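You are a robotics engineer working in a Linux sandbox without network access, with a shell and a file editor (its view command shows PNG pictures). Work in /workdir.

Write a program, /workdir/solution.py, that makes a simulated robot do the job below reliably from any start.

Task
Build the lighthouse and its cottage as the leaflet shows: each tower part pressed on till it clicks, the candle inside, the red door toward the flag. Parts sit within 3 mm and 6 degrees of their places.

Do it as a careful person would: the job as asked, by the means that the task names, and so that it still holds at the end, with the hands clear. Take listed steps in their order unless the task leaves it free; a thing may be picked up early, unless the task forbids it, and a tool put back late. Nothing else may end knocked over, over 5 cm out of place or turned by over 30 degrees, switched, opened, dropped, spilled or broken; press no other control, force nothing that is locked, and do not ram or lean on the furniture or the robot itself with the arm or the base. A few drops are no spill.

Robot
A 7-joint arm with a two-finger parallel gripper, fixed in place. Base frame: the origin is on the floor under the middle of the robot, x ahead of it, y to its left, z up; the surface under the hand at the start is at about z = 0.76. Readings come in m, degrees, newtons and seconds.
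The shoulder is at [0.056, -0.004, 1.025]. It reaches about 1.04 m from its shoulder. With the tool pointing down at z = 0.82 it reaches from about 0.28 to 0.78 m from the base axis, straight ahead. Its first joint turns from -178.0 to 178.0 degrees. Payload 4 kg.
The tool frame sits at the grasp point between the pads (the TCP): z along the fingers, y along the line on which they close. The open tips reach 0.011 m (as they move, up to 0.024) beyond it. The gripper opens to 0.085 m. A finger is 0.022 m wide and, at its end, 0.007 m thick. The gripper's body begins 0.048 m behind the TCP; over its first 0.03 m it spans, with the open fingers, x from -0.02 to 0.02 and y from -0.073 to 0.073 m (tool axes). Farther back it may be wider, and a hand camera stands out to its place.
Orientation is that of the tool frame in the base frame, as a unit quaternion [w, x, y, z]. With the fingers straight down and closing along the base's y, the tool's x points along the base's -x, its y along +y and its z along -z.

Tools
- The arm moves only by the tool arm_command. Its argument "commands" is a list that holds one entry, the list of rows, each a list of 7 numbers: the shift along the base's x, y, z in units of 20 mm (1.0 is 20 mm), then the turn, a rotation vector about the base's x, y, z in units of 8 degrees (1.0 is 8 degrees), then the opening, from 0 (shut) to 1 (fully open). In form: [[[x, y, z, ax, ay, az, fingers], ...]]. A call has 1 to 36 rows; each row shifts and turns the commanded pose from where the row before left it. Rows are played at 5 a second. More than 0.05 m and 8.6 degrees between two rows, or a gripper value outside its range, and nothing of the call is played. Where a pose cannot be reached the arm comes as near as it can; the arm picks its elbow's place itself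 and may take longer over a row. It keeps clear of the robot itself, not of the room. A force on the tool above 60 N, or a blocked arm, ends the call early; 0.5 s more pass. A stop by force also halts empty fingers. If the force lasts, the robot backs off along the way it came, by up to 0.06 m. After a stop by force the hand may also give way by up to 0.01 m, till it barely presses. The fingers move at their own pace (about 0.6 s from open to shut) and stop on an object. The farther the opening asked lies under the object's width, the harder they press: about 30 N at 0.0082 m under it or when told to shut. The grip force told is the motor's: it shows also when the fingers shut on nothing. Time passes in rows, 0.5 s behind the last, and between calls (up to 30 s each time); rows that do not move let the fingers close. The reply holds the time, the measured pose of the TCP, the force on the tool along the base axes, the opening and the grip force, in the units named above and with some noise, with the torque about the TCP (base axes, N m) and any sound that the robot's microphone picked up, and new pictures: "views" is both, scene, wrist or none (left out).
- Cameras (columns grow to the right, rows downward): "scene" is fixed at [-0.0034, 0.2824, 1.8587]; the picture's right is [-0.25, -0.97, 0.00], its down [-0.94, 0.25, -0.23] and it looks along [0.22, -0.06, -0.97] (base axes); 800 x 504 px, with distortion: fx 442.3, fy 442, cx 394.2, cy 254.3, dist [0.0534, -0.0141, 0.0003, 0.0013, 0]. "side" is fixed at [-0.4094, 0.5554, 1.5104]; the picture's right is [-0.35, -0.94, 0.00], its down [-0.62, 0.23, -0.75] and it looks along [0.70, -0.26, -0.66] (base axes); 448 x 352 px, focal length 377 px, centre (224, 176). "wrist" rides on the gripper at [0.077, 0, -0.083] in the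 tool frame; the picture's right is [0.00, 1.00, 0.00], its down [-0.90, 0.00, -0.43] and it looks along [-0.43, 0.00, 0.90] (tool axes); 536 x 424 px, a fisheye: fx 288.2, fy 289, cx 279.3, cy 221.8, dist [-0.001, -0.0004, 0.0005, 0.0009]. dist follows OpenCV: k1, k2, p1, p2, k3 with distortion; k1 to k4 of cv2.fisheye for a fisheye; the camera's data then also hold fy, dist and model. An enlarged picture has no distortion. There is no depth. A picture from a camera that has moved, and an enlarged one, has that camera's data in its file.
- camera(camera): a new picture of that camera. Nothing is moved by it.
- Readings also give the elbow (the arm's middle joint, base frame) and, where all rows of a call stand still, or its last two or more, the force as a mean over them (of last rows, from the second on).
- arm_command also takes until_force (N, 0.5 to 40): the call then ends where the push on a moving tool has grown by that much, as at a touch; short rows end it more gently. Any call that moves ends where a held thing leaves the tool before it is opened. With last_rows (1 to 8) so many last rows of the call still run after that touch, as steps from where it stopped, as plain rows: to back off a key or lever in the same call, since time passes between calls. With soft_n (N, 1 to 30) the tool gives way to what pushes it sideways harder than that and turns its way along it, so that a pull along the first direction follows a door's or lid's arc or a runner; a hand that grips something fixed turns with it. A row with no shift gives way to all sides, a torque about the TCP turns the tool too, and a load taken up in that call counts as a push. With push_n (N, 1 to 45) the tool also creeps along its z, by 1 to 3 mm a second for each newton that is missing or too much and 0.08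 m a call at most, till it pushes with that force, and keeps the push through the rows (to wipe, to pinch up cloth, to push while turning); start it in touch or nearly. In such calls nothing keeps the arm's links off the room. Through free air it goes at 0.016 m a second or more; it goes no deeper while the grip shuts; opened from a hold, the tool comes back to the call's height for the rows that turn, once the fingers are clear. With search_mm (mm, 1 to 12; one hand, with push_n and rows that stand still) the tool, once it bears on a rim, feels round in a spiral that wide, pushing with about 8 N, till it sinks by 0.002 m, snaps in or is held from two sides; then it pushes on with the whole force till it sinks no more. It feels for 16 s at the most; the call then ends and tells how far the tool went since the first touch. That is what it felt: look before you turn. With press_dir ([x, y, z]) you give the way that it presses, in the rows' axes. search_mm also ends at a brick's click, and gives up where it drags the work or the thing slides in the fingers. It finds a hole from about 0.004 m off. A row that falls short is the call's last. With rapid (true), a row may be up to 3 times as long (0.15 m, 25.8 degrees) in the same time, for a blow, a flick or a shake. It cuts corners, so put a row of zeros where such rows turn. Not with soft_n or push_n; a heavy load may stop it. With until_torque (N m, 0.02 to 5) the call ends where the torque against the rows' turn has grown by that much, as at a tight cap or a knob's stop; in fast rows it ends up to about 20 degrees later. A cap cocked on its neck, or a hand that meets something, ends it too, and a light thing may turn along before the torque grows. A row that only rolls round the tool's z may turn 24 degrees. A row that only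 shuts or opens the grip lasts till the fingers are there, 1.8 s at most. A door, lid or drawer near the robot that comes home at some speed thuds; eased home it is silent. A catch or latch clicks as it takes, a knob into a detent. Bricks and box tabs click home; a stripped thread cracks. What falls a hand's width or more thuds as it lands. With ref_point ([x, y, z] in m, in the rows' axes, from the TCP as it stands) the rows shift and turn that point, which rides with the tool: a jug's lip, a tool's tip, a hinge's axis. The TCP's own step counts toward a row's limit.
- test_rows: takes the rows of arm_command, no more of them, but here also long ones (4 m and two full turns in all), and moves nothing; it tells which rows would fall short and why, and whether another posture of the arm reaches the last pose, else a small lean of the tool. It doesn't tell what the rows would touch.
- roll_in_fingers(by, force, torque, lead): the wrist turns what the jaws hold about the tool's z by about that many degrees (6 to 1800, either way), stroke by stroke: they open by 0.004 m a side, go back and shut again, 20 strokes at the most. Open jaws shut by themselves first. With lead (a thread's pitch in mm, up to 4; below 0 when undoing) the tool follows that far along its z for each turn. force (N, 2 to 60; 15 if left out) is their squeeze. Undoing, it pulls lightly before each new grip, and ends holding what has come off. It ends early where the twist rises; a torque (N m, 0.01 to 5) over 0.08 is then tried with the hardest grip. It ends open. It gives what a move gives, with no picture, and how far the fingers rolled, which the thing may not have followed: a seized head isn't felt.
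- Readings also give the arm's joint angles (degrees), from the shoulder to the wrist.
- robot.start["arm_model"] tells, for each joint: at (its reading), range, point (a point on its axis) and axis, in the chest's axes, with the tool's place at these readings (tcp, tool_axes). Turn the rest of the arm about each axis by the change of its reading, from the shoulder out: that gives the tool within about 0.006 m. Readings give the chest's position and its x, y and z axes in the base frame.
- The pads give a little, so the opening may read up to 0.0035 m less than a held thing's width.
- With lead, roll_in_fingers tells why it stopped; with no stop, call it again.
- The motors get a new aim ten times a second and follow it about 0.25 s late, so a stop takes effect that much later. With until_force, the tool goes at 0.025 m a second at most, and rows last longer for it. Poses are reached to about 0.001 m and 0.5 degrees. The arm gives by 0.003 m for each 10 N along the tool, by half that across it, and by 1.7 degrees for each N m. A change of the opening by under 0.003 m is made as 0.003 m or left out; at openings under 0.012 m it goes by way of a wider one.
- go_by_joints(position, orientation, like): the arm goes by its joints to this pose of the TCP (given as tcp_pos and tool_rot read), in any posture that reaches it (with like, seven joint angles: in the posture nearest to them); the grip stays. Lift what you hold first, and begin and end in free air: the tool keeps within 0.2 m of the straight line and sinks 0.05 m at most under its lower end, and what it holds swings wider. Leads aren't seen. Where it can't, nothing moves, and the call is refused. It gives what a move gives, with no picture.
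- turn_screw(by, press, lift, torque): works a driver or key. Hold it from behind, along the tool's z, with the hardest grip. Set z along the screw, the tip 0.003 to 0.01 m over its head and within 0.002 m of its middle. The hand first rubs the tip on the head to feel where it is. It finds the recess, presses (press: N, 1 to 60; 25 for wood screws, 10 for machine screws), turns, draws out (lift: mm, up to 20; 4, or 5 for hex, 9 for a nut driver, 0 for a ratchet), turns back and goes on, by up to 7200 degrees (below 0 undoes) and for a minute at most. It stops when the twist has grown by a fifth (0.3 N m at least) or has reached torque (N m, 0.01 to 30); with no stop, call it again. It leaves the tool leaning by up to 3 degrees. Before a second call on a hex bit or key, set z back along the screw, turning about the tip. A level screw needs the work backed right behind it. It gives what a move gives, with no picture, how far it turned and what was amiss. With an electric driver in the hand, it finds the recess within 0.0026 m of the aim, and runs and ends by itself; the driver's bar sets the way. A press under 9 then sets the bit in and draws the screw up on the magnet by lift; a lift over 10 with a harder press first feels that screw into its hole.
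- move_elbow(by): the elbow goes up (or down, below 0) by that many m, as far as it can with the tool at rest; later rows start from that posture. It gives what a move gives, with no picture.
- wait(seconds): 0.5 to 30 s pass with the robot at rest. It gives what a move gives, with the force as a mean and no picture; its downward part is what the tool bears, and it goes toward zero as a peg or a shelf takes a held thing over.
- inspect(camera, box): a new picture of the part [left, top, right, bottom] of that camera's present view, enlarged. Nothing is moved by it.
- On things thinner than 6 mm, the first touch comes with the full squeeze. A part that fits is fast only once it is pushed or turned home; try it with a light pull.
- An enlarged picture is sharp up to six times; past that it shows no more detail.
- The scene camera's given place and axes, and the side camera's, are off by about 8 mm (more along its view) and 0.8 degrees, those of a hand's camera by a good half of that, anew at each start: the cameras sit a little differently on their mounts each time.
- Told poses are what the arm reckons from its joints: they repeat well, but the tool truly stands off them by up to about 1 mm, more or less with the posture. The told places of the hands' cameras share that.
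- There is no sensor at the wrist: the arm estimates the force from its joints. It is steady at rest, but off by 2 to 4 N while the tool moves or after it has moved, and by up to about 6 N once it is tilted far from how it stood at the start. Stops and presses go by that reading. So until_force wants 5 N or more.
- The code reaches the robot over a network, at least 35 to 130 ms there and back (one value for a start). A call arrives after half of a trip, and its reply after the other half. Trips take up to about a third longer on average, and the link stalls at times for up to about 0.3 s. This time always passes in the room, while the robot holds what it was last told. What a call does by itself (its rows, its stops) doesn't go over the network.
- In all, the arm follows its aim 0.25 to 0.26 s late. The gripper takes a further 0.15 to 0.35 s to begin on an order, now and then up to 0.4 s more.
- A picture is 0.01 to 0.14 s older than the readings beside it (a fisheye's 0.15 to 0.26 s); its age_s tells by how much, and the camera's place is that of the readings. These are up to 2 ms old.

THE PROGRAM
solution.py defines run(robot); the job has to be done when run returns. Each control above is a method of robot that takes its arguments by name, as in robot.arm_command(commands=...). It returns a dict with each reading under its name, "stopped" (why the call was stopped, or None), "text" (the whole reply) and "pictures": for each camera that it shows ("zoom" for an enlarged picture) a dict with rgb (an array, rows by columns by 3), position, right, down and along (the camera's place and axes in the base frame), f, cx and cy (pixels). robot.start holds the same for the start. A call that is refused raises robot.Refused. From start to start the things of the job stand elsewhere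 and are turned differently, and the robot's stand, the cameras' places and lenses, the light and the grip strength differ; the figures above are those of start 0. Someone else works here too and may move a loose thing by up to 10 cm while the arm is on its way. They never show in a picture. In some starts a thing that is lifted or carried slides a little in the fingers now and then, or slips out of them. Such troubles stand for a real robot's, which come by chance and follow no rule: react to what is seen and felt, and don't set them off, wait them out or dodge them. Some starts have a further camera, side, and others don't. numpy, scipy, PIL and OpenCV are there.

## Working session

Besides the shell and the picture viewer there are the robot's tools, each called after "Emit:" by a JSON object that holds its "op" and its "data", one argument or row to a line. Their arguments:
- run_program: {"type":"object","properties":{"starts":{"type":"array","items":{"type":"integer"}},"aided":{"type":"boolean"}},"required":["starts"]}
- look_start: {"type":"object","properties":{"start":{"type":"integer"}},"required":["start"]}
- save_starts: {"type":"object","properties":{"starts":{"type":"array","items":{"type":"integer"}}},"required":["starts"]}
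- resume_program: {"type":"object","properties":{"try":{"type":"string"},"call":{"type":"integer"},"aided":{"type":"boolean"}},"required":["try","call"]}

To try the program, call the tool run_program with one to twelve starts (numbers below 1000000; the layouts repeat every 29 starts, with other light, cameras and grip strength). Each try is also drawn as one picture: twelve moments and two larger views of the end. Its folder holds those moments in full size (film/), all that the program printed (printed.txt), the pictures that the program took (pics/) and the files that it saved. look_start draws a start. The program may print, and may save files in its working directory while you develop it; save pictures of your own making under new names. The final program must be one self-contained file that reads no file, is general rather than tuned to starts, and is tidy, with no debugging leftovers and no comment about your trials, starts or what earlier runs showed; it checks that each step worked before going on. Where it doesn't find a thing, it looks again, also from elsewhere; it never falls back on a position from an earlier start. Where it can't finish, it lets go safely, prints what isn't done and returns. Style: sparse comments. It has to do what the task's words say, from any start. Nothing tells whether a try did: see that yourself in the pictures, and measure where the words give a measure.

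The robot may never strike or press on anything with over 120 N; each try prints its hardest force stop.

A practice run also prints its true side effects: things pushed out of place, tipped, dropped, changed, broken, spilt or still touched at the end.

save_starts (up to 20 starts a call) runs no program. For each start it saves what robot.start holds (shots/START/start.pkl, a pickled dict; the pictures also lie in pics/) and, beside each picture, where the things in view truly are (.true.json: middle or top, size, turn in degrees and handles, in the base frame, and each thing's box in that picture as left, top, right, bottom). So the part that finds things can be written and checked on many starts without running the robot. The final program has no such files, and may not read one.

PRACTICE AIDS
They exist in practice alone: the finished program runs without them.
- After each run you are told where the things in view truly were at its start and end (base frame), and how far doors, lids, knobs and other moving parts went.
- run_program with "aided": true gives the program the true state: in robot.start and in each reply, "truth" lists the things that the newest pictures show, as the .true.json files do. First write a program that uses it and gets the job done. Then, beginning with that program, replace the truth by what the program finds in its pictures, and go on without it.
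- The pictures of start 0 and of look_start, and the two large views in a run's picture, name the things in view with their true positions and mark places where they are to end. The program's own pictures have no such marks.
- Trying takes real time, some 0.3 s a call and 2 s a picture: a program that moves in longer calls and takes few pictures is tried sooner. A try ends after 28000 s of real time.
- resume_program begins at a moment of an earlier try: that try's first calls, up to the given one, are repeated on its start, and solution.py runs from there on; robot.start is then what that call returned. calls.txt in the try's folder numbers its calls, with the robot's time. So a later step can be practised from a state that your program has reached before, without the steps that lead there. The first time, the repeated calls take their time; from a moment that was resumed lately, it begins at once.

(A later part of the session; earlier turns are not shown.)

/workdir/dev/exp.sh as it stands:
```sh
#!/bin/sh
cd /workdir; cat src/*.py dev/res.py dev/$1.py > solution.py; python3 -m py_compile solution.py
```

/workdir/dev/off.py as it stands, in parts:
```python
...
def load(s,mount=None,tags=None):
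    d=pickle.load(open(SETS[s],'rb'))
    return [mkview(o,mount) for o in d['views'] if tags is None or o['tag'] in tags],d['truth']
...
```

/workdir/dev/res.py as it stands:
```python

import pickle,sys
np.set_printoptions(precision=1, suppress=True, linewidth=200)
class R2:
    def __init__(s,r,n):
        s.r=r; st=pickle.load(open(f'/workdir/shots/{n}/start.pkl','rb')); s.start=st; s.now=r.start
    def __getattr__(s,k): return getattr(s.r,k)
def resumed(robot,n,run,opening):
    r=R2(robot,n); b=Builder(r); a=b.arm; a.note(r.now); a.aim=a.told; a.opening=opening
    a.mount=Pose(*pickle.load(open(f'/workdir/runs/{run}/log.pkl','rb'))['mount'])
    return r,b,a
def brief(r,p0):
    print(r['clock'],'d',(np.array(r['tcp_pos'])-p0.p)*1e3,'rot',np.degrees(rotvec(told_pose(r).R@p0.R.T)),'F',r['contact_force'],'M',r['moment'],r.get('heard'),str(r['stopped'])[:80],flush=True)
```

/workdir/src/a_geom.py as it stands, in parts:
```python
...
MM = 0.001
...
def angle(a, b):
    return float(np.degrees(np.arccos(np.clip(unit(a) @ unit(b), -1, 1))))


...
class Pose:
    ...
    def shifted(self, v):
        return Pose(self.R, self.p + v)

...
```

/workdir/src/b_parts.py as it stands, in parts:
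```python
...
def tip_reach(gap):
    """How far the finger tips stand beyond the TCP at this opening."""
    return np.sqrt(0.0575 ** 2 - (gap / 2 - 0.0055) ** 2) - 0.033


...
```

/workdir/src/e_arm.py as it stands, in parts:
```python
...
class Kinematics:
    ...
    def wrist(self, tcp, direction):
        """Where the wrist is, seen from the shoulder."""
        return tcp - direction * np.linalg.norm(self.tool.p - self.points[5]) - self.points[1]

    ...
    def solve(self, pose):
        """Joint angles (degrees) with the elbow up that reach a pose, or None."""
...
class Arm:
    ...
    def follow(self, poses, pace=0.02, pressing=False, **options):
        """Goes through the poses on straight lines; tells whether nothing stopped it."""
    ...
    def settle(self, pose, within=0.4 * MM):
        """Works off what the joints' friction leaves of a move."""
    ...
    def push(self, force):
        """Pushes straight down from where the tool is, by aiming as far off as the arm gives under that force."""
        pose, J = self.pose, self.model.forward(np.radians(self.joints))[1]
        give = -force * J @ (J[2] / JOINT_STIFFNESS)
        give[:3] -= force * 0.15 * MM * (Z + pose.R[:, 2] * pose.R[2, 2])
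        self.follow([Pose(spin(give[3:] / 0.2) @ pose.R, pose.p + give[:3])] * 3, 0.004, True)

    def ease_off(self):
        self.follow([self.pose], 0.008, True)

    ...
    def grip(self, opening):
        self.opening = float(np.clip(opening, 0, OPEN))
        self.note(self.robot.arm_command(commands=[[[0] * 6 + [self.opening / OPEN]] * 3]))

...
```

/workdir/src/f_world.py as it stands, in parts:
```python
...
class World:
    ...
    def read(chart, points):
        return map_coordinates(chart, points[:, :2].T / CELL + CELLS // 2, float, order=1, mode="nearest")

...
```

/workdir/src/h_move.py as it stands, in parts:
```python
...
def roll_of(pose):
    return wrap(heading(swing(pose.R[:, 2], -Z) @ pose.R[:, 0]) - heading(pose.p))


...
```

```bash
cd /workdir && grep -v '^$' runs/018_start12/printed.txt | awk '/== large red/{f=1} f' | cut -c1-200 | head -120
```

```text
 214  350 == large red storey
 220  359  confirm large red storey True d[0.2 1.5 1.3] tilt 0.7/0 yaw 0/35.0 0.50
 220  359  to_seat w52 pitch 0 tip [ 0.  0. 10.] | tilt 1 roll 4 op 70 c0.00 | tilt 0 roll 2 op 70 c0.00 | 0.41 0.1s
 230  375  reach d[-0.   1.5  1.4] tilt 0.4/0 yaw 0/35.0 tool err [-0.2 -0.3  0.6] F [ 1.3 -1.6  3.9] q [80. 47.  7. 84. -7. 50.  4.]
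 231  377  took gap 52.0
 235  383  island True [ 0.3 -0.8  0.5] -0.2 0.72
 236  383  grasp change [-0.4  0.2  0.3] [-0.   0.2  0. ] 0.65 d[-0.2  1.2  0.7] tilt 0.4/0 yaw -27/8.0
 239  386  grasp change [ 0.2 -0.1  0.2] [ 0.   0.1 -0. ] 0.63 d[-0.4  0.3  0.4] tilt 0.3/0 yaw -27/8.0
 240  387  lined up [-0.2  0.1 11.3] 0.4 F [-1.   0.3  2.4]
 242  391    push 11 [ 0.  -0.6  1.4] -> [ 0.  -0.4  1.3] 0.4 F [ 0.4 -0.6 13.3] gap 52.0
 242  391  slid True [ 0.  -0.4  1.3] F [ 0.4 -0.6 13.3]
 245  396 == large red storey
 251  403   refit True [ 0.  -0.7  0.6] -0.5
 251  403  confirm large red storey True d[-0.7  1.2  0.6] tilt 0.2/0 yaw -27/8.0 0.61 seat [0.2 1.5 0.2 0. ]
 251  403  pressing tilt 0 roll 0 c0.00
 259  417    stop: None heard: snap F [-0.3, 2.4, 25.1] gap 0.0
 259  417    push 27 [ 0.9  0.4 -1.7] -> [ 0.5  0.2 -2.6] 0.2 F [-0.3  2.4 25.1] gap 0.0
 261  420  press True 2
 261  420 == small white storey
 267  430  confirm small white storey True d[0.4 0.7 1.3] tilt 0.3/0 yaw 38/38.0 0.55
 267  430  to_seat w48 pitch 15 tip [ 2.  0. 10.] | tilt 15 roll -35 op 66 c0.00 | tilt 15 roll 2 op 66 c0.00 | 1.24 0.1s
 276  442  reach d[0.5 0.7 1.3] tilt 0.2/0 yaw 38/38.0 tool err [-0.5  0.1  0.2] F [-0.2  1.3  2.9] q [ 88.  65.  19.  46.  -8.  60. -40.]
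 277  444  took gap 48.4
 281  449  island True [-0.  -0.5  0.4] -0.3 0.73
 282  449  grasp change [-0.2  0.   0.1] [-0.2  0.7 -0.1] 0.59 d[-0.4  0.8  0. ] tilt 0.6/0 yaw 47/47.0
 285  453  grasp change [ 0.  -0.1 -0. ] [0.  0.1 0. ] 0.63 d[-0.1  1.2  0.6] tilt 0.4/0 yaw 48/47.0
 288  456  lined up [-0.4 -0.  10.8] 0.4 F [0.5 0.8 2.6]
 290  460    push 11 [-0.4 -0.3  1.5] -> [-0.4 -0.2  1.3] 0.7 F [-0.3  3.4 12.5] gap 48.4
 290  460  slid True [-0.4 -0.2  1.3] F [-0.3  3.4 12.5]
 291  462    eased [-0.4 -0.2  1.5] F [-1.7  1.   4.1]
 293  465 == small white storey
 299  473   refit True [ 0.  -0.6  0.5] -0.4
 299  473  confirm small white storey True d[-0.4  1.1  0.7] tilt 0.1/0 yaw 47/47.0 0.61 seat [0.5 1.7 0.1 0.3]
 299  473  pressing tilt 0 roll 0 c0.00
 308  487    stop: None heard: snap F [-0.4, 0.8, 24.6] gap 0.0
 308  487    push 27 [ 0.6 -0.3 -1.2] -> [ 0.4 -0.8 -2.7] 0.1 F [-0.4  0.8 24.6] gap 0.0
 310  490  press True 3
 310  490 == small red storey
 316  500  confirm small red storey True d[-0.4  1.4  1.4] tilt 0.2/0 yaw -0/53.0 0.58
 316  500  to_seat w44 pitch 0 tip [ 0.  0. 10.] | tilt 0 roll -1 op 62 c0.00 | tilt 0 roll 2 op 62 c0.00 | 0.41 0.0s
 322  509  reach d[-0.2  1.4  1.2] tilt 0.1/0 yaw -0/53.0 tool err [-0.3  0.5 -0. ] F [-1.3 -0.5  2.8] q [ 62.  45.  -8.  88.   7.  48. -12.]
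 323  511  took gap 44.0
 327  516  island True [ 0.2 -0.5  0.5] -0.3 0.77
 328  516  grasp change [-0.2  0.2  4.1] [ 0.7  0.4 -0. ] 0.60 d[-0.2  1.3  0.4] tilt 1.0/1 yaw -12/40.0
 331  520  grasp change [-0.1 -0.3 -0. ] [ 0.1 -0.1 -0. ] 0.61 d[-0.2  1.3  0.7] tilt 0.3/0 yaw -12/40.0
 334  523  lined up [-0.2  0.  11.1] 0.3 F [0.6 2.9 4.1]
 336  526    push 11 [-0.3 -0.1  1.4] -> [-0.5 -0.4  1.3] 0.8 F [ 2.2  1.7 14.2] gap 43.6
 336  526  slid True [-0.5 -0.4  1.3] F [ 2.2  1.7 14.2]
 337  527    eased [-0.8 -0.6  1.5] F [3.1 2.  5.7]
 339  530 == small red storey
 345  539   refit True [-0.  -0.8  0.1] -0.4
 345  539  confirm small red storey True d[-0.3  1.   0.4] tilt 0.1/0 yaw -12/39.0 0.61 seat [0.3 1.8 0.1 0. ]
 345  539  pressing tilt 0 roll 0 c0.00
 351  550    stop: None heard: snap F [0.1, 0.7, 25.4] gap 0.0
 351  550    push 27 [ 0.3  0.4 -0.7] -> [-0.1 -0.1 -2.2] 0.2 F [ 0.1  0.7 25.4] gap 0.0
 352  551    eased [ 0.  -0.1 -2. ] F [-0.2  0.7  5. ]
 353  553  press True 4
 353  553 == gallery
 359  562  confirm gallery True d[0.  0.7 0.3] tilt 0.4/0 yaw 0/44.0 0.48
 359  562  to_seat w58 pitch 0 tip [0. 0. 5.] | tilt 0 roll -6 op 76 c0.00 | tilt 0 roll 2 op 76 c0.00 | 0.74 0.0s
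 368  575  reach d[0.1 0.7 0.3] tilt 0.4/0 yaw 0/44.0 tool err [-0.2 -0.4  0.2] F [1.  2.5 1.7] q [ 78.  58. -19.  62.  18.  63. -22.]
 369  576  took gap 58.0
 373  583  island True [ 0.2 -0.4  0.6] -0.3 0.77
 374  583  grasp change [ 0.3 -0.1 -0.7] [0.2 0.2 0. ] 0.35 d[ 0.2  1.4 -0.1] tilt 0.7/1 yaw -28/16.0
 377  587  grasp change [ 0.1  0.2 -0.1] [-0.1 -0.   0. ] 0.34 d[0.2 0.9 0.2] tilt 0.1/1 yaw -28/16.0
 378  589  lined up [ 0.  -0.2 11.5] 0.2 F [-2.   0.6  3.6]
 379  591    stop: row 6: asked heard: snap, pop, pop F [-0.5, 1.2, 0.3] gap 0.058
 380  592    stop: None heard: snap F [2.1, 0.5, 6.4] gap 0.058
 380  592    push 11 [-0.6  0.   4.8] -> [-0.7 -0.4  1.8] 0.1 F [2.1 0.5 6.4] gap 58.0
 381  594    push 11 [-0.7 -0.4  1.8] -> [-0.6 -0.4  1.7] 0.1 F [1.5 0.  9.2] gap 58.0
 381  594  slid True [-0.6 -0.4  1.7] F [1.5 0.  9.2]
 384  598 == gallery
 390  606   refit True [ 0.4 -0.6  0.9] -0.7
 390  606  confirm gallery True d[-0.4  1.4 -0.4] tilt 0.3/0 yaw -27/16.0 0.49 seat [0.2 0.7 0.3 0. ]
 390  606  pressing tilt 0 roll 0 c0.00
 398  619    push 27 [0.2 0.5 0.4] -> [-0.1  0.4 -1. ] 0.2 F [ 0.8  0.  23.4] gap 22.4
 399  621    push 33 [-0.1  0.4 -1. ] -> [ 0.1  0.1 -1.1] 0.3 F [ 1.8  2.2 31.8] gap 22.8
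 400  622    push 39 [ 0.1  0.1 -1.1] -> [ 0.   0.1 -1.2] 0.3 F [ 0.9  1.1 36.2] gap 23.2
 401  624    push 45 [ 0.   0.1 -1.2] -> [ 0.1 -0.1 -1.2] 0.4 F [ 2.   1.6 43.6] gap 23.6
 402  626    stop: row 6: the held thing left the tool heard: None F [0.7, 2.6, 3.0] gap 0.022
 402  626    eased [ 0.2  0.3 -0.8] F [0.7 2.6 3. ]
 403  627  press False 4
 403  627 == gallery
 409  635   refit True [ 0.3 -0.4 -0.1] -0.7
 409  635  confirm gallery True d[-0.4  1.6 -0.8] tilt 0.4/0 yaw -27/16.0 0.49 seat [0.3 0.2 0.4 0. ]
 409  635  pressing tilt 0 roll 0 c0.00
 418  649    push 27 [0.5 0.4 0.5] -> [0.4 0.4 0.2] 0.3 F [-0.4  2.4 25.4] gap 22.4
 419  651    push 33 [0.4 0.4 0.2] -> [-0.  -0.   0.2] 0.6 F [ 1.3  1.2 32.4] gap 22.8
 420  653    push 39 [-0.  -0.   0.2] -> [-0.4 -0.1  0.1] 1.1 F [ 2.2  0.9 38. ] gap 23.2
 421  654    push 45 [-0.4 -0.1  0.1] -> [-0.7 -0.   0. ] 1.4 F [ 2.7  0.4 43.2] gap 23.6
 422  656    eased [-0.5 -0.4  0.4] F [-0.5  1.4  4. ]
 423  657    stop: row 3: the held thing left the tool heard: None F [0.5, -0.3, 1.4] gap 0.022
The gallery sits right and gives no more under a hard press, but made no click.
 423  657  press True 5
 423  657 == candle
 429  666  confirm candle True d[-0.9  1.8  0.7] tilt 0.4/0 yaw 0/-44.0 0.56
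 429  666  to_seat w24 pitch 0 tip [0. 0. 9.] | tilt 0 roll 1 op 42 c0.00 | tilt 0 roll 2 op 42 c0.00 | 0.82 0.1s
 436  676  reach d[-0.9  1.8  0.8] tilt 0.3/0 yaw 0/-44.0 tool err [-0.1 -0.2  0.6] F [-0.9  2.6  2.1] q [11. 57. -9. 60.  8. 63. -4.]
 437  678  took gap 24.0
 441  683  island True [ 0.4 -0.3  0.6] -0.5 0.68
 442  683  grasp change [-0.4 -0.   0.2] [ 0.1  0.1 -0. ] 0.41 d[-0.6  1.   0.6] tilt 0.3/0 yaw 32/-12.0
 445  687  grasp change [ 0.2  0.2 -0.1] [-0.1 -0.   0. ] 0.44 d[0.4 0.9 0.4] tilt 0.2/0 yaw 32/-12.0
 449  691  lined up [ 0.4 -0.6 11.2] 0.4 F [-0.8  1.1  1.8]
 451  695    push 11 [-0.6 -0.1 -0.1] -> [-0.7 -0.1 -0.3] 0.3 F [ 1.1 -0.4 11.5] gap 24.0
 451  695  slid True [-0.7 -0.1 -0.3] F [ 1.1 -0.4 11.5]
 454  699 == candle
 460  707   refit True [ 0.2 -0.5 -0.1] -0.6
 460  707  confirm candle True d[-0.1  1.4 -0.3] tilt 0.8/0 yaw -43/-12.0 0.43 seat [0.4 0.3 0.8 0. ]
 460  707 == lantern
 466  717  confirm lantern True d[-0.4  0.7  0.8] tilt 0.4/0 yaw -0/42.0 0.59
 466  717  to_seat w42 pitch 0 tip [ 0.  0. 16.] | tilt 0 roll 5 op 60 c0.00 | tilt 0 roll 2 op 60 c0.00 | 0.45 0.0s
 474  729  reach d[-0.2  0.9  0.6] tilt 0.3/0 yaw -0/42.0 tool err [-0.4 -0.4  0.2] F [1.3 0.7 2.2] q [ 24.  66. -10.  39.  10.  76.  -0.]
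 475  730  took gap 40.8
 479  737  island True [ 0.4 -0.4  0.4] -0.4 0.67
 480  737  grasp change [-0.5  0.2  0.3] [-0.4  0.9  0. ] 0.60 d[-0.4  0.6  0.3] tilt 1.2/1 yaw 17/60.0
 483  741  grasp change [ 0.  -0.1 -0.1] [ 0.2 -0.1 -0. ] 0.61 d[-0.2  0.9 -0.5] tilt 0.2/0 yaw 18/60.0
 484  742  lined up [-0.  -0.1 10.9] 0.2 F [-0.1  1.9  3.3]
 486  746    push 11 [0.3 0.3 1.2] -> [-0.   0.1  1. ] 0.5 F [-0.1  2.3 12.5] gap 40.8
 486  746  slid True [-0.   0.1  1. ] F [-0.1  2.3 12.5]
 487  747    eased [0.2 0.2 1.2] F [-1.3  1.2  4.6]
```

```bash
cd /workdir && cat > dev/x4.py <<'EOF'
def run(robot):
    r,b,a=resumed(robot,12,'018_start12',0.022); p0=a.told
    note=a.note
    def n(o): note(o); brief(o,p0)
    a.note=n
    a.push(27); a.ease_off(); top=a.pose; a.follow([top.shifted(Z*.02)]); a.grip(.076)
    g=top.shifted(-Z*(.016+tip_reach(.022)-tip_reach(.058))); a.follow([g],.004); a.settle(g); a.grip(0); g=a.pose
    s0=a.snaps
    for h in (1.5,2.5,3.5,5,6.5):
        print('LIFT',h)
        a.follow([g.shifted(Z*h*MM)],.002,True); a.follow([g.shifted(-Z*.002)],.002,True); a.push(26); a.ease_off(); g=a.pose
        if a.snaps>s0: break
    print('PULL')
    s0=a.snaps
    for h in np.arange(1,9,0.7):
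        a.follow([g.shifted(Z*h*MM)],.002,True)
        if a.snaps<s0: break
    print('BACK')
    a.follow([g.shifted(-Z*.002)],.002,True); a.push(26); a.ease_off()
EOF
dev/exp.sh x4
```

```text
(no output)
```

Emit:
{"op": "resume_program", "data": {
  "try": "018_start12",
  "call": 397,
  "aided": true
}}

```text
start 12: the program ran to its end; ended at 681 s after 44 calls; force stops 0; side effects: light gallery is still touched; picture: runs/021_start12/film.png
truly, at the start (base frame, m): rocky island middle [0.492, 0.431, 0.78], turned -42.0 degrees; battery candle middle [0.673, 0.165, 0.785], turned -44.0 degrees; white cottage middle [0.721, 0.07, 0.787], turned 126.0 degrees; blue cottage roof middle [0.586, 0.138, 0.782], turned 89.0 degrees; yellow flag pole middle [0.66, 0.198, 0.773], turned -104.0 degrees; large white storey middle [0.248, 0.635, 0.788], turned 147.0 degrees; large red storey middle [0.182, 0.534, 0.788], turned 35.0 degrees; small white storey middle [0.218, 0.721, 0.788], turned 38.0 degrees; small red storey middle [0.272, 0.483, 0.788], turned 53.0 degrees; blue gallery middle [0.098, 0.622, 0.781], turned 44.0 degrees; clear lantern middle [0.671, 0.309, 0.788], turned 42.0 degrees; red dome middle [0.589, 0.261, 0.786], turned 133.0 degrees; cottage board middle [0.698, 0.164, 0.775], turned -45.0 degrees
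truly, at the end (base frame, m): rocky island middle [0.492, 0.432, 0.78], turned -42.0 degrees; battery candle middle [0.673, 0.165, 0.785], turned -44.0 degrees; white cottage middle [0.532, 0.403, 0.808], turned -42.0 degrees; blue cottage roof middle [0.532, 0.403, 0.833], turned 138.0 degrees; yellow flag pole middle [0.482, 0.372, 0.822], turned -44.0 degrees; large white storey middle [0.464, 0.473, 0.813], turned 137.0 degrees; large red storey middle [0.464, 0.473, 0.845], turned 7.0 degrees; small white storey middle [0.464, 0.473, 0.878], turned 46.0 degrees; small red storey middle [0.464, 0.473, 0.91], turned 38.0 degrees; blue gallery middle [0.464, 0.473, 0.935], turned 15.0 degrees; clear lantern middle [0.671, 0.309, 0.788], turned 42.0 degrees; red dome middle [0.511, 0.251, 0.779], turned 121.0 degrees; lighthouse leaflet middle [0.664, 0.565, 0.893], turned -45.0 degrees; tower board middle [0.257, 0.611, 0.764], turned -50.0 degrees; striped menu card middle [0.38, 0.813, 0.802], turned -10.0 degrees; marshmallow pop middle [0.783, 0.735, 0.868], turned -46.0 degrees
1, 3.4, 23.7] M [-0.16, -0.45, 0.2] None None
649.4 d [ -0.6  -0.5 -22. ] rot [-1.6  2.1 -0.3] F [-0.1, 0.8, 1.4] M [-0.12, -0.38, 0.21] None None
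LIFT 5
650.8 d [ -1.1  -0.9 -16.7] rot [-1.7  2.3 -0.3] F [3.5, 0.4, 2.2] M [-0.21, 0.1, -0.02] None None
652.4 d [ -0.4  -0.8 -20.9] rot [-1.7  2.4 -0.3] F [0.7, 1.2, 8.5] M [-0.47, -0.23, 0.01] None None
654.4 d [ -0.2  -0.5 -22.5] rot [-1.7  2.4 -0.5] F [2.5, 2.1, 21.9] M [-0.09, -0.31, -0.01] None None
655.9 d [ -0.2  -0.4 -22.4] rot [-1.8  2.6 -0.4] F [1.8, 2.3, 3.0] M [-0.38, -0.25, -0.08] None None
LIFT 6.5
657.5 d [  0.   -0.5 -16.9] rot [-1.9  3.  -0.5] F [2.0, 0.5, 2.2] M [-0.09, -0.13, -0.09] None None
659.3 d [ -0.1  -0.2 -21.3] rot [-1.9  2.8 -0.5] F [1.0, 0.7, 8.0] M [-0.29, -0.28, -0.01] None None
661.4 d [ -0.2  -0.3 -22.8] rot [-2.1  2.7 -0.5] F [2.1, 2.3, 24.9] M [-0.14, -0.38, 0.0] None None
662.8 d [ -0.3  -0.1 -22.6] rot [-2.3  2.9 -0.4] F [2.9, 1.0, 3.1] M [-0.04, -0.02, -0.02] None None
PULL
663.8 d [ -0.3  -0.1 -21.2] rot [-2.3  3.2 -0.4] F [0.2, 0.9, -0.9] M [-0.18, -0.44, -0.08] None None
664.8 d [ -0.7  -0.2 -21.4] rot [-2.4  3.1 -0.6] F [0.2, 2.1, -0.4] M [-0.36, -0.58, -0.07] None None
665.8 d [ -0.5  -0.2 -20.9] rot [-2.4  3.1 -0.4] F [-0.1, 1.3, -1.8] M [-0.27, -0.46, -0.04] None None
666.9 d [ -0.8  -0.4 -20.4] rot [-2.4  3.1 -0.5] F [0.6, -0.4, -0.7] M [-0.03, -0.5, -0.09] None None
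667.9 d [ -0.5  -0.4 -19.4] rot [-2.5  3.2 -0.4] F [0.3, 1.0, 1.0] M [-0.26, -0.36, -0.14] None None
668.9 d [ -0.3  -0.5 -19. ] rot [-2.5  3.2 -0.4] F [0.0, 1.0, -0.2] M [-0.24, -0.32, -0.16] None None
669.9 d [ -0.3  -0.4 -18.2] rot [-2.5  3.3 -0.4] F [0.9, 1.6, -0.5] M [-0.38, -0.1, -0.11] None None
671.0 d [ -0.7  -0.8 -17.5] rot [-2.4  3.1 -0.6] F [1.7, 0.5, 0.0] M [-0.22, -0.21, -0.21] None None
672.0 d [ -0.9  -0.6 -16.7] rot [-2.4  3.3 -0.4] F [-0.2, 0.7, 1.4] M [-0.29, -0.29, -0.17] None None
673.0 d [ -0.7  -0.5 -16.1] rot [-2.4  3.3 -0.4] F [-0.9, 0.0, 1.0] M [-0.14, -0.33, -0.15] None None
674.0 d [ -0.5  -0.6 -15.5] rot [-2.4  3.3 -0.4] F [-0.8, -0.2, 1.2] M [-0.1, -0.34, -0.16] None None
675.0 d [ -0.6  -0.3 -14.6] rot [-2.4  3.3 -0.4] F [-0.6, 0.2, 2.1] M [-0.15, -0.29, -0.13] None None
BACK
677.1 d [ -0.4  -0.3 -21.6] rot [-2.3  3.1 -0.5] F [2.2, -0.1, 6.0] M [-0.21, 0.03, -0.01] None None
679.1 d [  0.   -0.3 -23. ] rot [-2.2  3.2 -0.6] F [2.1, 2.0, 23.9] M [-0.3, -0.2, 0.02] None None
680.5 d [  0.3  -0.2 -23. ] rot [-2.4  3.5 -0.6] F [0.9, 2.5, 4.4] M [-0.6, -0.21, -0.01] None None
```

```bash
cd /workdir && head -30 runs/021_start12/printed.txt | cut -c1-170; grep -c . runs/019_start12/printed.txt; cut -c1-170 runs/019_start12/printed.txt | head -30; ls runs/019_start12/film runs/021_start12/film
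```

```text
619.1 d [-0.2 -0.1 -1.3] rot [-0.2  0.3 -0.1] F [0.8, 0.0, 23.4] M [-0.02, -0.07, 0.17] None None
620.5 d [-0.1  0.  -1.1] rot [-0.4  0.4 -0.1] F [-0.4, 0.9, 2.0] M [-0.24, -0.2, 0.06] None None
621.7 d [-0.6 -0.1 18.6] rot [-0.5  0.9 -0.2] F [0.4, 1.4, 0.9] M [-0.27, -0.08, -0.08] None None
623.6 d [-0.6 -0.1 18.9] rot [-0.5  0.9 -0.2] F [0.3, 1.5, 0.9] M [-0.31, -0.08, -0.08] None None
626.6 d [ -0.1   0.4 -22.2] rot [-0.5  0.9 -0.1] F [0.1, 2.2, 2.2] M [-0.4, 0.04, 0.2] None None
627.6 d [ -0.4   0.2 -21.5] rot [-0.4  0.4 -0.1] F [-0.6, 0.8, 1.4] M [-0.18, 0.0, 0.19] None None
628.6 d [ -0.2  -1.  -22.3] rot [-0.4  0.4 -0.2] F [1.5, 1.8, 0.9] M [-0.39, 0.24, 0.25] None None
629.6 d [ -0.4   0.  -21.5] rot [-0.4  0.4 -0.1] F [0.5, 2.2, -0.1] M [-0.38, -0.02, 0.14] None None
631.5 d [ -0.1  -0.3 -21.3] rot [-0.5  0.4 -0.2] F [-0.2, 2.9, 0.8] M [-0.52, -0.1, 0.16] None None
LIFT 1.5
632.5 d [  0.   0. -20.] rot [-0.6  0.9 -0.2] F [0.6, 0.4, 3.2] M [-0.05, -0.16, 0.22] None None
633.7 d [  0.    0.1 -20.1] rot [-0.6  0.8 -0.2] F [0.1, -0.1, 6.9] M [-0.08, -0.12, 0.21] None None
635.8 d [ -0.3  -0.2 -21.7] rot [-0.6  1.1 -0.2] F [0.9, -1.0, 23.8] M [0.19, -0.25, 0.08] None None
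637.2 d [ -0.2  -0.2 -21.6] rot [-0.8  1.4 -0.2] F [1.3, -0.8, 3.4] M [0.1, -0.13, 0.03] None None
LIFT 2.5
638.4 d [ -0.1  -0.3 -20. ] rot [-0.9  1.6 -0.2] F [1.6, 0.5, 0.4] M [-0.11, -0.42, 0.22] None None
639.8 d [ -0.2  -0.2 -20.3] rot [-0.9  1.6 -0.2] F [2.0, 1.5, 6.0] M [-0.45, -0.2, 0.26] None None
641.9 d [ -0.3  -0.2 -21.9] rot [-1.1  1.7 -0.3] F [1.6, 2.4, 22.0] M [-0.25, -0.33, 0.27] None None
643.3 d [ -0.5  -0.3 -21.7] rot [-1.4  1.8 -0.3] F [1.3, 1.3, 4.0] M [-0.17, -0.38, 0.2] None None
LIFT 3.5
644.5 d [ -0.5  -0.6 -18.9] rot [-1.4  1.8 -0.3] F [0.6, 2.2, 0.6] M [-0.32, -0.28, 0.24] None None
645.9 d [ -0.2  -0.4 -20.7] rot [-1.4  1.8 -0.3] F [1.5, 1.1, 7.1] M [-0.34, -0.13, 0.25] None None
648.0 d [ -0.3  -0.6 -22.2] rot [-1.4  1.9 -0.3] F [1.1, 3.4, 23.7] M [-0.16, -0.45, 0.2] None None
649.4 d [ -0.6  -0.5 -22. ] rot [-1.6  2.1 -0.3] F [-0.1, 0.8, 1.4] M [-0.12, -0.38, 0.21] None None
LIFT 5
650.8 d [ -1.1  -0.9 -16.7] rot [-1.7  2.3 -0.3] F [3.5, 0.4, 2.2] M [-0.21, 0.1, -0.02] None None
652.4 d [ -0.4  -0.8 -20.9] rot [-1.7  2.4 -0.3] F [0.7, 1.2, 8.5] M [-0.47, -0.23, 0.01] None None
654.4 d [ -0.2  -0.5 -22.5] rot [-1.7  2.4 -0.5] F [2.5, 2.1, 21.9] M [-0.09, -0.31, -0.01] None None
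655.9 d [ -0.2  -0.4 -22.4] rot [-1.8  2.6 -0.4] F [1.8, 2.3, 3.0] M [-0.38, -0.25, -0.08] None None
LIFT 6.5
20
619.1 d [-0.4 -0.3 -1.4] rot [-0.   0.1 -0.1] F [-0.2, -0.9, 23.6] M [-0.02, -0.15, 0.12] None None
620.5 d [-0.4 -0.2 -1.2] rot [-0.4  0.3 -0.1] F [0.9, 0.7, 3.8] M [-0.27, -0.06, 0.06] None None
621.8 d [-0.9 -0.6 18.3] rot [-0.4  0.4 -0.1] F [1.2, 1.9, 1.1] M [-0.34, 0.05, -0.1] None None
623.6 d [-1.  -0.5 18.5] rot [-0.4  0.4 -0.1] F [1.4, 2.1, 1.1] M [-0.37, 0.07, -0.1] None None
626.6 d [ -0.9   0.  -22.8] rot [-0.4  0.4 -0.1] F [0.7, 1.9, 2.6] M [-0.34, 0.21, 0.18] None None
627.6 d [ -0.2  -1.1 -21.5] rot [-0.4  0.4 -0.1] F [-1.0, 0.8, 2.0] M [-0.16, -0.02, 0.21] None None
628.6 d [ -0.3   0.1 -22.2] rot [-0.4  0.4 -0.1] F [2.1, 0.5, 1.0] M [-0.17, 0.36, 0.23] None None
630.5 d [ -0.2  -0.2 -22.1] rot [-0.5  0.5 -0.1] F [1.1, 1.3, 1.6] M [-0.33, 0.22, 0.2] None None
631.5 d [  0.1  -0.3 -20.8] rot [-0.5  1.  -0.1] F [2.9, 1.8, 0.2] M [-0.24, 0.1, 0.12] None None
632.7 d [  0.1  -0.2 -18.6] rot [-0.5  1.  -0.1] F [1.2, 0.6, 0.7] M [-0.09, -0.12, 0.12] None None
634.0 d [ -0.1   0.  -16.3] rot [-0.5  1.  -0.1] F [0.5, 1.1, 0.9] M [-0.15, -0.29, 0.1] None None
635.2 d [ -0.2  -0.2 -15. ] rot [-0.5  1.  -0.1] F [-0.6, 1.7, 2.2] M [-0.26, -0.37, 0.01] None None
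636.4 d [ -0.2  -0.2 -13.1] rot [-0.4  1.1 -0.1] F [-0.4, 1.5, 1.3] M [-0.21, -0.32, -0.02] None None
637.6 d [ -0.3  -0.5 -10.4] rot [-0.5  1.  -0.1] F [-0.2, 1.2, 1.3] M [-0.19, -0.31, -0.13] None None
638.9 d [-0.5 -0.3 -8.4] rot [-0.4  1.1 -0.1] F [-0.3, 1.9, 0.0] M [-0.35, -0.31, -0.18] None None
640.1 d [-0.4 -0.4 -6.3] rot [-0.4  1.1 -0.1] F [1.8, 0.0, -0.3] M [-0.03, -0.01, -0.2] None None
641.3 d [-0.2 -0.3 -4.1] rot [-0.4  1.1 -0.1] F [1.0, 2.2, -0.4] M [-0.32, -0.14, -0.17] None None
642.5 d [-0.2 -0.4 -2.5] rot [-0.4  1.1 -0.1] F [1.3, 0.7, 0.5] M [-0.11, -0.03, -0.18] None None
643.8 d [-0.3 -0.3 -0.3] rot [-0.4  1.1 -0.1] F [0.4, 0.4, -0.2] M [-0.12, -0.11, -0.04] None None
645.0 d [-0.3 -0.1  1.8] rot [-0.4  1.1 -0.1] F [0.6, 1.2, 0.9] M [-0.26, -0.11, -0.07] None None
runs/019_start12/film:
00_0s.png
01_28s.png
02_79s.png
03_107s.png
04_138s.png
05_175s.png
06_223s.png
07_282s.png
08_354s.png
09_440s.png
10_545s.png
11_645s.png

runs/021_start12/film:
00_615s.png
01_615s.png
02_615s.png
03_648s.png
04_648s.png
05_648s.png
06_648s.png
07_648s.png
08_648s.png
09_681s.png
10_681s.png
11_681s.png
```

```bash
cd /workdir && grep -h -B3 -A8 'pop' runs/01[2-8]_start*/printed.txt | grep -E 'stop:|push|press|==|slid' | cut -c1-150 | head -120
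```

```text
 379  576  slid True [ 0.4 -0.   1. ] F [-2.9 -0.5 11.2]
 380  579    stop: None heard: snap F [-2.1, -0.1, 21.4] gap 0.0445
 380  579    push 22 False [ 0.  -0.6  0. ] F [-2.1 -0.1 21.4]
 381  581    stop: None heard: pop, pop F [0.7, 0.4, 2.6] gap 0.0445
 381  581  press False 2 [-0.1 -1.3 -0.1] 1.1
 382  582    stop: None heard: snap F [0.4, -0.2, 3.7] gap 0.0445
 384  586 == small red storey
 400  608    push 22 False [-0.6  0.4 -0.6] F [-1.6 -0.4 22.7]
 401  611    push 28 False [-0.5  0.4 -0.7] F [-1.9 -1.  28.3]
 420  642    push 22 False [0.8 3.8 1.4] F [-0.3 -0.5 22.3]
 421  645    stop: None heard: pop, snap F [-1.7, -3.0, 28.9] gap 0.0445
 421  645    push 28 False [0.5 1.5 0.1] F [-1.7 -3.  28.9]
 422  648    stop: None heard: snap F [-0.8, -1.2, 33.9] gap 0.0445
 422  648    push 34 False [0.2 1.3 0. ] F [-0.8 -1.2 33.9]
 423  650    stop: None heard: pop F [1.6, 0.8, 1.9] gap 0.0445
 423  650  press False 3 [-0.6 -2.2  1.5] 29.0
 426  654 == small red storey
 443  675    push 22 False [ 2.4 -0.3  0.3] F [-0.8  1.5 21.5]
 444  678    push 28 False [-0.5 -0.5 -0.6] F [-1.7  1.9 29.6]
 297  473  slid True [0.1 0.3 1.3] F [1.2 0.3 9.9]
 298  475    stop: None heard: snap F [0.1, -1.4, 21.4] gap 0.048
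 298  475    push 22 False [-0.3  0.1  0.1] F [ 0.1 -1.4 21.4]
 299  478    stop: None heard: pop F [2.0, 0.7, 2.4] gap 0.048
 299  478  press False 2 [-0.8 -0.   0.3] 0.6
 302  482 == small white storey
 316  503    push 22 False [2.2 2.2 0.7] F [ 2.2  0.3 21.9]
 317  506    push 28 False [2.2 2.2 0.7] F [ 1.9  0.3 27.7]
 318  508    push 34 False [2.  2.2 0.6] F [ 2.6  0.5 33.3]
 276  441  slid True [0.1 0.5 1.4] F [-0.4 -3.5 10.7]
 277  444    stop: None heard: snap F [-0.9, -2.9, 22.8] gap 0.0484
 277  444    push 22 False [0.1 0.3 0.3] F [-0.9 -2.9 22.8]
 278  447    stop: None heard: pop F [-0.5, -0.2, 2.1] gap 0.0484
 278  447  press False 2 [-0.4  0.1  0.5] 0.7
 279  448    stop: None heard: snap F [1.1, -0.4, 2.9] gap 0.0484
 281  451 == small white storey
 297  473    push 22 False [-0.6  2.6  1.2] F [ 0.5 -2.  21.5]
 298  476    push 28 False [-0.8  2.6  1.1] F [ 1.4 -3.  28.6]
 299  478    push 34 False [-0.8  2.8 -2.5] F [-1.5 -2.2 34.8]
 300  481    push 40 False [-1.   2.6 -2.7] F [-0.4 -1.2 40.1]
 301  484    stop: None heard: pop F [1.6, -0.5, 2.8] gap 0.0488
 301  484  press False 2 [-0.4  2.4 -2.4] 43.7
 304  488 == small white storey
 319  508    push 22 False [-0.   3.1  1.4] F [-1.9 -2.5 22.9]
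 320  511    push 28 False [-0.1  3.5  1.1] F [-0.8 -2.  27.9]
 320  514  slid True [-0.3  0.2  1.5] F [-0.5  1.2 10.8]
 321  516    stop: None heard: snap F [-1.0, 0.7, 22.6] gap 0.0483
 321  516    push 22 False [-0.5 -0.6  0.7] F [-1.   0.7 22.6]
 322  519    stop: None heard: pop F [-0.6, 1.4, 3.6] gap 0.0483
 322  519  press False 2 [-0.5 -1.4  1.8] 0.8
 325  523 == small white storey
 341  547    push 22 False [3.5 0.7 1.8] F [-2.   0.4 20.9]
 342  550    push 28 False [ 2.8 -0.1  1.4] F [-1.1  1.4 27.6]
 343  552    push 34 False [ 2.7 -0.   1.3] F [-0.6  1.  33.4]
 476  727    push 11 False [ 0.  -0.7  0.6] F [ 1.9 -2.5 10.2]
 476  727  slid True [ 0.  -0.7  0.6] F [ 1.9 -2.5 10.2]
 477  729    stop: None heard: snap, pop, pop, pop F [1.8, -1.2, 19.0] gap 0.0409
 477  729    push 22 False [-0.8  0.  -1.8] F [ 1.8 -1.2 19. ]
 478  732    stop: None heard: snap, snap, snap F [3.2, 0.0, 23.7] gap 0.0403
 478  732    push 28 False [-1.6  0.1 -6.8] F [ 3.2  0.  23.7]
 479  734  press True 6 [-1.8  0.1 -6.7] 2.7
 482  738 == lantern
 488  746 == dome
 413  659  slid True [ 0.5 -0.   1.4] F [0.3 2.3 8.9]
 414  662    stop: None heard: snap F [1.1, 1.9, 21.5] gap 0.0576
 414  662    push 22 False [-0.  -0.9 -0.1] F [ 1.1  1.9 21.5]
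 415  664    stop: None heard: pop F [0.9, 2.4, 1.3] gap 0.0576
 415  664  press False 4 [-0.7 -2.5  0.1] 2.2
 418  668 == gallery
 435  693    push 22 False [-0.7 -0.4  1.1] F [-0.9  2.  21.5]
 436  696    push 28 False [-0.9 -0.3 -3.1] F [-0.2  0.9 26.6]
 437  698    push 34 False [ -0.7  -0.3 -23.2] F [ 0.3  1.2 24.6]
 438  701    push 40 False [ -1.2  -1.  -32.8] F [ 0.3  1.9 38.6]
 439  703    stop: None heard: pop F [1.3, 2.1, 2.8] gap 0.0591
 439  703  press False 3 [ -1.4  -1.1 -32. ] 1.8
 442  708 == gallery
 555  875    push 34 False [  0.3  -0.4 -16.4] F [-1.2  0.  34.1]
 556  878    stop: None heard: snap F [-0.5, -0.9, 40.2] gap 0.0405
 556  878    push 40 False [ -0.1  -0.6 -16.7] F [-0.5 -0.9 40.2]
 557  880    stop: None heard: pop, pop F [0.6, 1.6, 3.1] gap 0.0405
 557  880  press False 4 [ -0.2  -0.9 -16.3] 0.3
 559  884    stop: None heard: snap F [-0.3, 1.1, -0.6] gap 0.0609
 560  885 == lantern
 576  908    push 22 False [-0.3 -0.9 -1. ] F [-0.1  1.1 21.3]
 577  910    push 28 False [-0.5 -1.1 -1.2] F [-1.   1.9 28.2]
 578  913    stop: None heard: snap F [-1.4, 1.2, 33.9] gap 0.0405
 578  913    push 34 False [ -0.4  -2.4 -16.7] F [-1.4  1.2 33.9]
 579  916    stop: None heard: pop F [0.4, 1.5, 2.5] gap 0.0405
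 579  916  press False 5 [ -1.5  -3.2 -16.6] 1.7
 582  920 == lantern
 597  941    push 22 False [-0.5 -0.5 -1.3] F [-0.8  1.  23.1]
 598  943    push 28 False [-0.3 -0.4 -1.3] F [ 0.   1.7 27. ]
 599  946    stop: None heard: snap F [-0.7, 0.6, 29.9] gap 0.0405
 599  946    push 34 False [ -0.9  -0.8 -17.3] F [-0.7  0.6 29.9]
 600  948    stop: None heard: pop F [0.0, 0.9, 1.4] gap 0.0405
 600  948  press False 5 [ -0.8  -1.  -17.2] 30.3
 603  952 == lantern
 618  975    push 22 False [-0.5 -1.1  0.7] F [-0.5  0.6 22.7]
 619  978    push 28 False [-0.3 -1.3 -2.9] F [-0.7  0.3 26.2]
 620  980    push 34 False [ -0.3  -0.8 -17.1] F [-0.9  0.9 32.7]
 621  983    stop: None heard: snap F [-1.1, 0.8, 39.8] gap 0.0405
 621  983    push 40 False [ -0.1  -0.8 -17.3] F [-1.1  0.8 39.8]
 622  985    stop: None heard: pop, pop F [0.9, 1.6, 2.7] gap 0.0405
 622  985  press False 4 [ -1.   -1.4 -16.7] 30.3
 624  988    stop: None heard: snap F [-0.1, 2.6, -1.4] gap 0.0609
 625  989 == lantern
 641 1010    push 22 False [ 0.2 -1.1 -1.2] F [-1.5  1.6 21.9]
 642 1013    push 28 False [ 0.4 -1.  -1. ] F [-0.5  2.4 28. ]
 643 1015    push 34 False [ -0.2  -1.8 -16.9] F [-0.2  3.1 31.6]
 644 1018    push 40 False [  0.5  -1.  -17.2] F [ 0.2  2.  40.7]
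 645 1020    stop: None heard: pop F [-0.1, 1.8, 2.7] gap 0.0405
 645 1020  press False 4 [ -1.4  -2.6 -16.4] 59.9
 647 1023    stop: None heard: snap F [0.7, 1.1, -0.3] gap 0.0603
 648 1024 == lantern
 661 1046    push 22 False [-0.  -1.4 -0.6] F [-0.3  0.8 22.2]
 705 1116    push 34 False [  0.1   0.5 -32.6] F [ 0.   3.7 33. ]
 706 1118    stop: None heard: snap F [-0.6, 2.6, 40.6] gap 0.0519
 706 1118    push 40 False [  0.3   0.8 -32.8] F [-0.6  2.6 40.6]
 707 1121    stop: None heard: pop, pop F [-0.3, 2.2, 1.4] gap 0.0507
 707 1121  press False 5 [ -2.4  -1.7 -29.8] 1.1
 710 1125 == dome
```

```bash
cd /workdir && cat > /tmp/q14.py <<'EOF'
import pickle,sys,glob
import numpy as np
src=''.join(open(f).read() for f in sorted(glob.glob('/workdir/src/*.py')))
exec(src)
np.set_printoptions(precision=0,suppress=True,linewidth=200)
st=pickle.load(open('/workdir/shots/14/start.pkl','rb'))
m=Kinematics(st)
L=pickle.load(open('/workdir/runs/018_start14/log.pkl','rb'))['log']
for e in L:
    p=Pose(*e['told']); q=m.solve(p)
    if q is None or q[1]<14: print(e['n'],e['who'][-5:-2],'r %.2f z %.2f tilt %.0f roll %.0f'%(np.hypot(*p.p[:2]),p.p[2],angle(p.R[:,2],-Z),roll_of(p)),q, m.wrist(p.p,p.R[:,2])*1e3)
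print(np.degrees(m.limits))
EOF
python3 /tmp/q14.py; grep -v '^$' runs/018_start14/printed.txt | grep -E ' reach |TROUBLE|test_rows' | cut -c1-230 | tail -22
```

```text
1 ['run', 'g', 'survey'] r 0.38 z 1.11 tilt 0 roll 125 [ 63.   4.   0.  90.  -0.  85. 117.] [151. 311. 395.]
2 ['run', 'g', 'survey'] r 0.38 z 1.11 tilt 0 roll 125 [ 63.   4.   0.  90.  -0.  85. 117.] [151. 311. 395.]
5 ['g', 'survey', 'find_island'] r 0.48 z 1.09 tilt 12 roll 0 [61. 10.  1. 88.  1. 70. -7.] [185. 334. 371.]
6 ['g', 'survey', 'find_island'] r 0.48 z 1.09 tilt 12 roll 0 [61. 10.  1. 88.  1. 70. -7.] [185. 334. 371.]
12 ['find_island', 'g', 'gauge'] r 0.43 z 0.97 tilt 25 roll 17 [ 90.   8.  12. 119.  29.  42. -25.] [ 48. 312. 227.]
308 ['g', 'confirm', 'views_of'] r 0.43 z 0.94 tilt 30 roll -41 [ 19.  12. -12. 124. -41.  39.   5.] [260. 153. 188.]
338 ['fit_on', 'g', 'line_up'] r 0.44 z 0.92 tilt 15 roll 16 [ 44.  13.  -6. 120.  -3.  32.  14.] [208. 248. 195.]
339 ['g', 'line_up', 'look_at_load'] r 0.44 z 0.92 tilt 15 roll 16 [ 44.  13.  -6. 120.  -3.  32.  14.] [208. 248. 195.]
355 ['g', 'confirm', 'views_of'] r 0.43 z 0.98 tilt 30 roll 41 [ 88.  12.  11. 116.  35.  52.  -8.] [ 63. 334. 220.]
359 ['g', 'confirm', 'views_of'] r 0.43 z 0.98 tilt 30 roll -41 [ 20.   8. -11. 121. -38.  44.  -1.] [258. 154. 219.]
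406 ['g', 'confirm', 'views_of'] r 0.43 z 1.01 tilt 30 roll 41 [ 87.   9.  10. 112.  34.  57.  -5.] [ 62. 335. 252.]
410 ['g', 'confirm', 'views_of'] r 0.43 z 1.01 tilt 30 roll -41 [ 21.   5.  -9. 117. -35.  50.  -5.] [258. 153. 252.]
462 ['g', 'confirm', 'views_of'] r 0.43 z 1.03 tilt 30 roll 41 [ 86.   8.   9. 109.  32.  62.  -2.] [ 62. 335. 278.]
466 ['g', 'confirm', 'views_of'] r 0.43 z 1.03 tilt 30 roll -41 [ 22.   4.  -8. 114. -33.  55.  -8.] [260. 154. 276.]
510 ['g', 'confirm', 'views_of'] r 0.43 z 1.06 tilt 30 roll 41 [ 86.   7.   8. 106.  32.  65.   0.] [ 62. 336. 299.]
514 ['g', 'confirm', 'views_of'] r 0.43 z 1.05 tilt 30 roll -41 [ 22.   2.  -7. 111. -32.  59. -11.] [258. 153. 299.]
553 ['g', 'confirm', 'views_of'] r 0.43 z 1.06 tilt 30 roll 41 [ 86.   6.   8. 105.  31.  66.   0.] [ 63. 336. 302.]
557 ['g', 'confirm', 'views_of'] r 0.43 z 1.06 tilt 30 roll -41 [ 22.   2.  -7. 111. -32.  59. -11.] [258. 153. 302.]
610 ['g', 'confirm', 'views_of'] r 0.43 z 1.09 tilt 30 roll 40 [ 86.   5.   8. 101.  31.  71.   2.] [ 61. 337. 330.]
614 ['g', 'confirm', 'views_of'] r 0.43 z 1.09 tilt 30 roll -41 [ 23.   0.  -6. 106. -30.  64. -15.] [257. 153. 332.]
623 ['g', 'confirm', 'views_of'] r 0.43 z 1.09 tilt 30 roll 41 [ 84.   5.   7. 101.  30.  70.   4.] [ 66. 335. 332.]
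629 ['g', 'confirm', 'views_of'] r 0.43 z 1.09 tilt 30 roll -41 [ 23.   0.  -7. 106. -30.  64. -14.] [258. 153. 331.]
638 ['g', 'confirm', 'views_of'] r 0.43 z 1.09 tilt 30 roll 41 [ 86.   5.   8. 102.  31.  71.   3.] [ 59. 334. 331.]
644 ['g', 'confirm', 'views_of'] r 0.43 z 1.09 tilt 30 roll -41 [ 23.   0.  -7. 106. -31.  64. -14.] [259. 152. 331.]
653 ['g', 'confirm', 'views_of'] r 0.43 z 1.09 tilt 30 roll 41 [ 85.   5.   8. 101.  31.  70.   3.] [ 64. 334. 331.]
659 ['g', 'confirm', 'views_of'] r 0.43 z 1.09 tilt 30 roll -41 [ 23.   1.  -7. 106. -30.  64. -14.] [259. 154. 331.]
668 ['g', 'confirm', 'views_of'] r 0.43 z 1.09 tilt 30 roll 41 [ 85.   5.   8. 102.  30.  70.   3.] [ 64. 334. 331.]
674 ['g', 'confirm', 'views_of'] r 0.43 z 1.09 tilt 30 roll -41 [ 23.   0.  -7. 106. -30.  64. -14.] [258. 153. 331.]
683 ['g', 'confirm', 'views_of'] r 0.43 z 1.09 tilt 30 roll 41 [ 86.   5.   8. 101.  30.  71.   3.] [ 60. 334. 332.]
689 ['g', 'confirm', 'views_of'] r 0.43 z 1.09 tilt 30 roll -41 [ 23.   0.  -7. 106. -30.  64. -14.] [258. 153. 331.]
698 ['g', 'confirm', 'views_of'] r 0.43 z 1.09 tilt 30 roll 41 [ 85.   5.   8. 101.  30.  71.   3.] [ 61. 335. 332.]
704 ['g', 'confirm', 'views_of'] r 0.43 z 1.09 tilt 30 roll -41 [ 23.   0.  -6. 106. -30.  64. -15.] [258. 154. 332.]
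713 ['g', 'confirm', 'views_of'] r 0.43 z 1.09 tilt 30 roll 41 [ 85.   5.   7. 101.  30.  70.   3.] [ 64. 334. 332.]
719 ['g', 'confirm', 'views_of'] r 0.43 z 1.09 tilt 30 roll -41 [ 23.   0.  -6. 106. -30.  64. -14.] [258. 154. 331.]
728 ['g', 'confirm', 'views_of'] r 0.43 z 1.09 tilt 30 roll 41 [ 86.   5.   8. 102.  30.  71.   3.] [ 60. 334. 331.]
734 ['g', 'confirm', 'views_of'] r 0.43 z 1.09 tilt 30 roll -41 [ 23.   0.  -7. 106. -31.  64. -14.] [258. 153. 331.]
743 ['g', 'confirm', 'views_of'] r 0.43 z 1.09 tilt 30 roll 41 [ 85.   5.   7. 101.  30.  70.   4.] [ 65. 334. 331.]
749 ['g', 'confirm', 'views_of'] r 0.43 z 1.09 tilt 30 roll -41 [ 23.   0.  -7. 107. -30.  64. -14.] [256. 152. 331.]
758 ['g', 'confirm', 'views_of'] r 0.43 z 1.09 tilt 30 roll 41 [ 85.   5.   8. 101.  31.  70.   3.] [ 64. 334. 331.]
764 ['g', 'confirm', 'views_of'] r 0.43 z 1.09 tilt 30 roll -41 [ 23.   0.  -7. 106. -31.  64. -14.] [258. 151. 331.]
[[-175.  175.]
 [-126.  126.]
 [-175.  175.]
 [   2.  145.]
 [-175.  175.]
 [-117.  117.]
 [-175.  175.]]
 721 1124   test_rows: would fall short: row 5, 6, 7 (row 5: joint 1 at its end (1 is at the shoulder); short by 0.005 m and 3.0 degrees; another posture of the arm reaches the last pose)
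 722 1124   test_rows: would fall short: row 19, 20, 21, 22, 23, 24, 25 (row 19: joint 1 at its end (1 is at the shoulder); short by 0.003 m and 14.0 degrees; another posture of the arm reaches the last pose)
 722 1124 TROUBLE in travel : the arm finds no way
 722 1124 TROUBLE in attempt : the arm finds no way
 724 1125   test_rows: would fall short: row 8, 9 (row 8: joint 1 at its end (1 is at the shoulder); short by 0.005 m and 11.0 degrees; another posture of the arm reaches the last pose)
 730 1136   test_rows: would fall short: row 4, 5, 6, 7, 8, 9 (row 4: joint 1, 5, 7 at its end (1 is at the shoulder); short by 0.002 m and 9.0 degrees; another posture of the arm reaches the last pose)
 736 1149   test_rows: would fall short: row 5, 6, 7 (row 5: joint 1 at its end (1 is at the shoulder); short by 0.005 m and 3.0 degrees; another posture of the arm reaches the last pose)
 737 1149   test_rows: would fall short: row 19, 20, 21, 22, 23, 24, 25 (row 19: joint 1 at its end (1 is at the shoulder); short by 0.004 m and 11.0 degrees; another posture of the arm reaches the last pose)
 737 1149 TROUBLE in travel : the arm finds no way
 737 1149 TROUBLE in attempt : the arm finds no way
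 739 1150   test_rows: would fall short: row 8, 9 (row 8: joint 1 at its end (1 is at the shoulder); short by 0.004 m and 11.0 degrees; another posture of the arm reaches the last pose)
 745 1161   test_rows: would fall short: row 4, 5, 6, 7, 8, 9 (row 4: joint 1, 5, 7 at its end (1 is at the shoulder); short by 0.002 m and 9.0 degrees; another posture of the arm reaches the last pose)
 751 1174   test_rows: would fall short: row 5, 6, 7 (row 5: joint 1 at its end (1 is at the shoulder); short by 0.004 m and 3.0 degrees; another posture of the arm reaches the last pose)
 752 1174   test_rows: would fall short: row 19, 20, 21, 22, 23, 24, 25 (row 19: joint 1 at its end (1 is at the shoulder); short by 0.003 m and 10.0 degrees; another posture of the arm reaches the last pose)
 752 1174 TROUBLE in travel : the arm finds no way
 752 1174 TROUBLE in attempt : the arm finds no way
 754 1175   test_rows: would fall short: row 8, 9 (row 8: joint 1 at its end (1 is at the shoulder); short by 0.005 m and 11.0 degrees; another posture of the arm reaches the last pose)
 760 1186   test_rows: would fall short: row 4, 5, 6, 7, 8, 9 (row 4: joint 1, 5, 7 at its end (1 is at the shoulder); short by 0.002 m and 9.0 degrees; another posture of the arm reaches the last pose)
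 766 1199   test_rows: would fall short: row 5, 6, 7 (row 5: joint 1 at its end (1 is at the shoulder); short by 0.005 m and 4.0 degrees; another posture of the arm reaches the last pose)
 767 1199   test_rows: would fall short: row 19, 20, 21, 22, 23, 24, 25 (row 19: joint 1 at its end (1 is at the shoulder); short by 0.004 m and 7.0 degrees; another posture of the arm reaches the last pose)
 767 1199 TROUBLE in travel : the arm finds no way
 767 1199 TROUBLE in attempt : the arm finds no way
```

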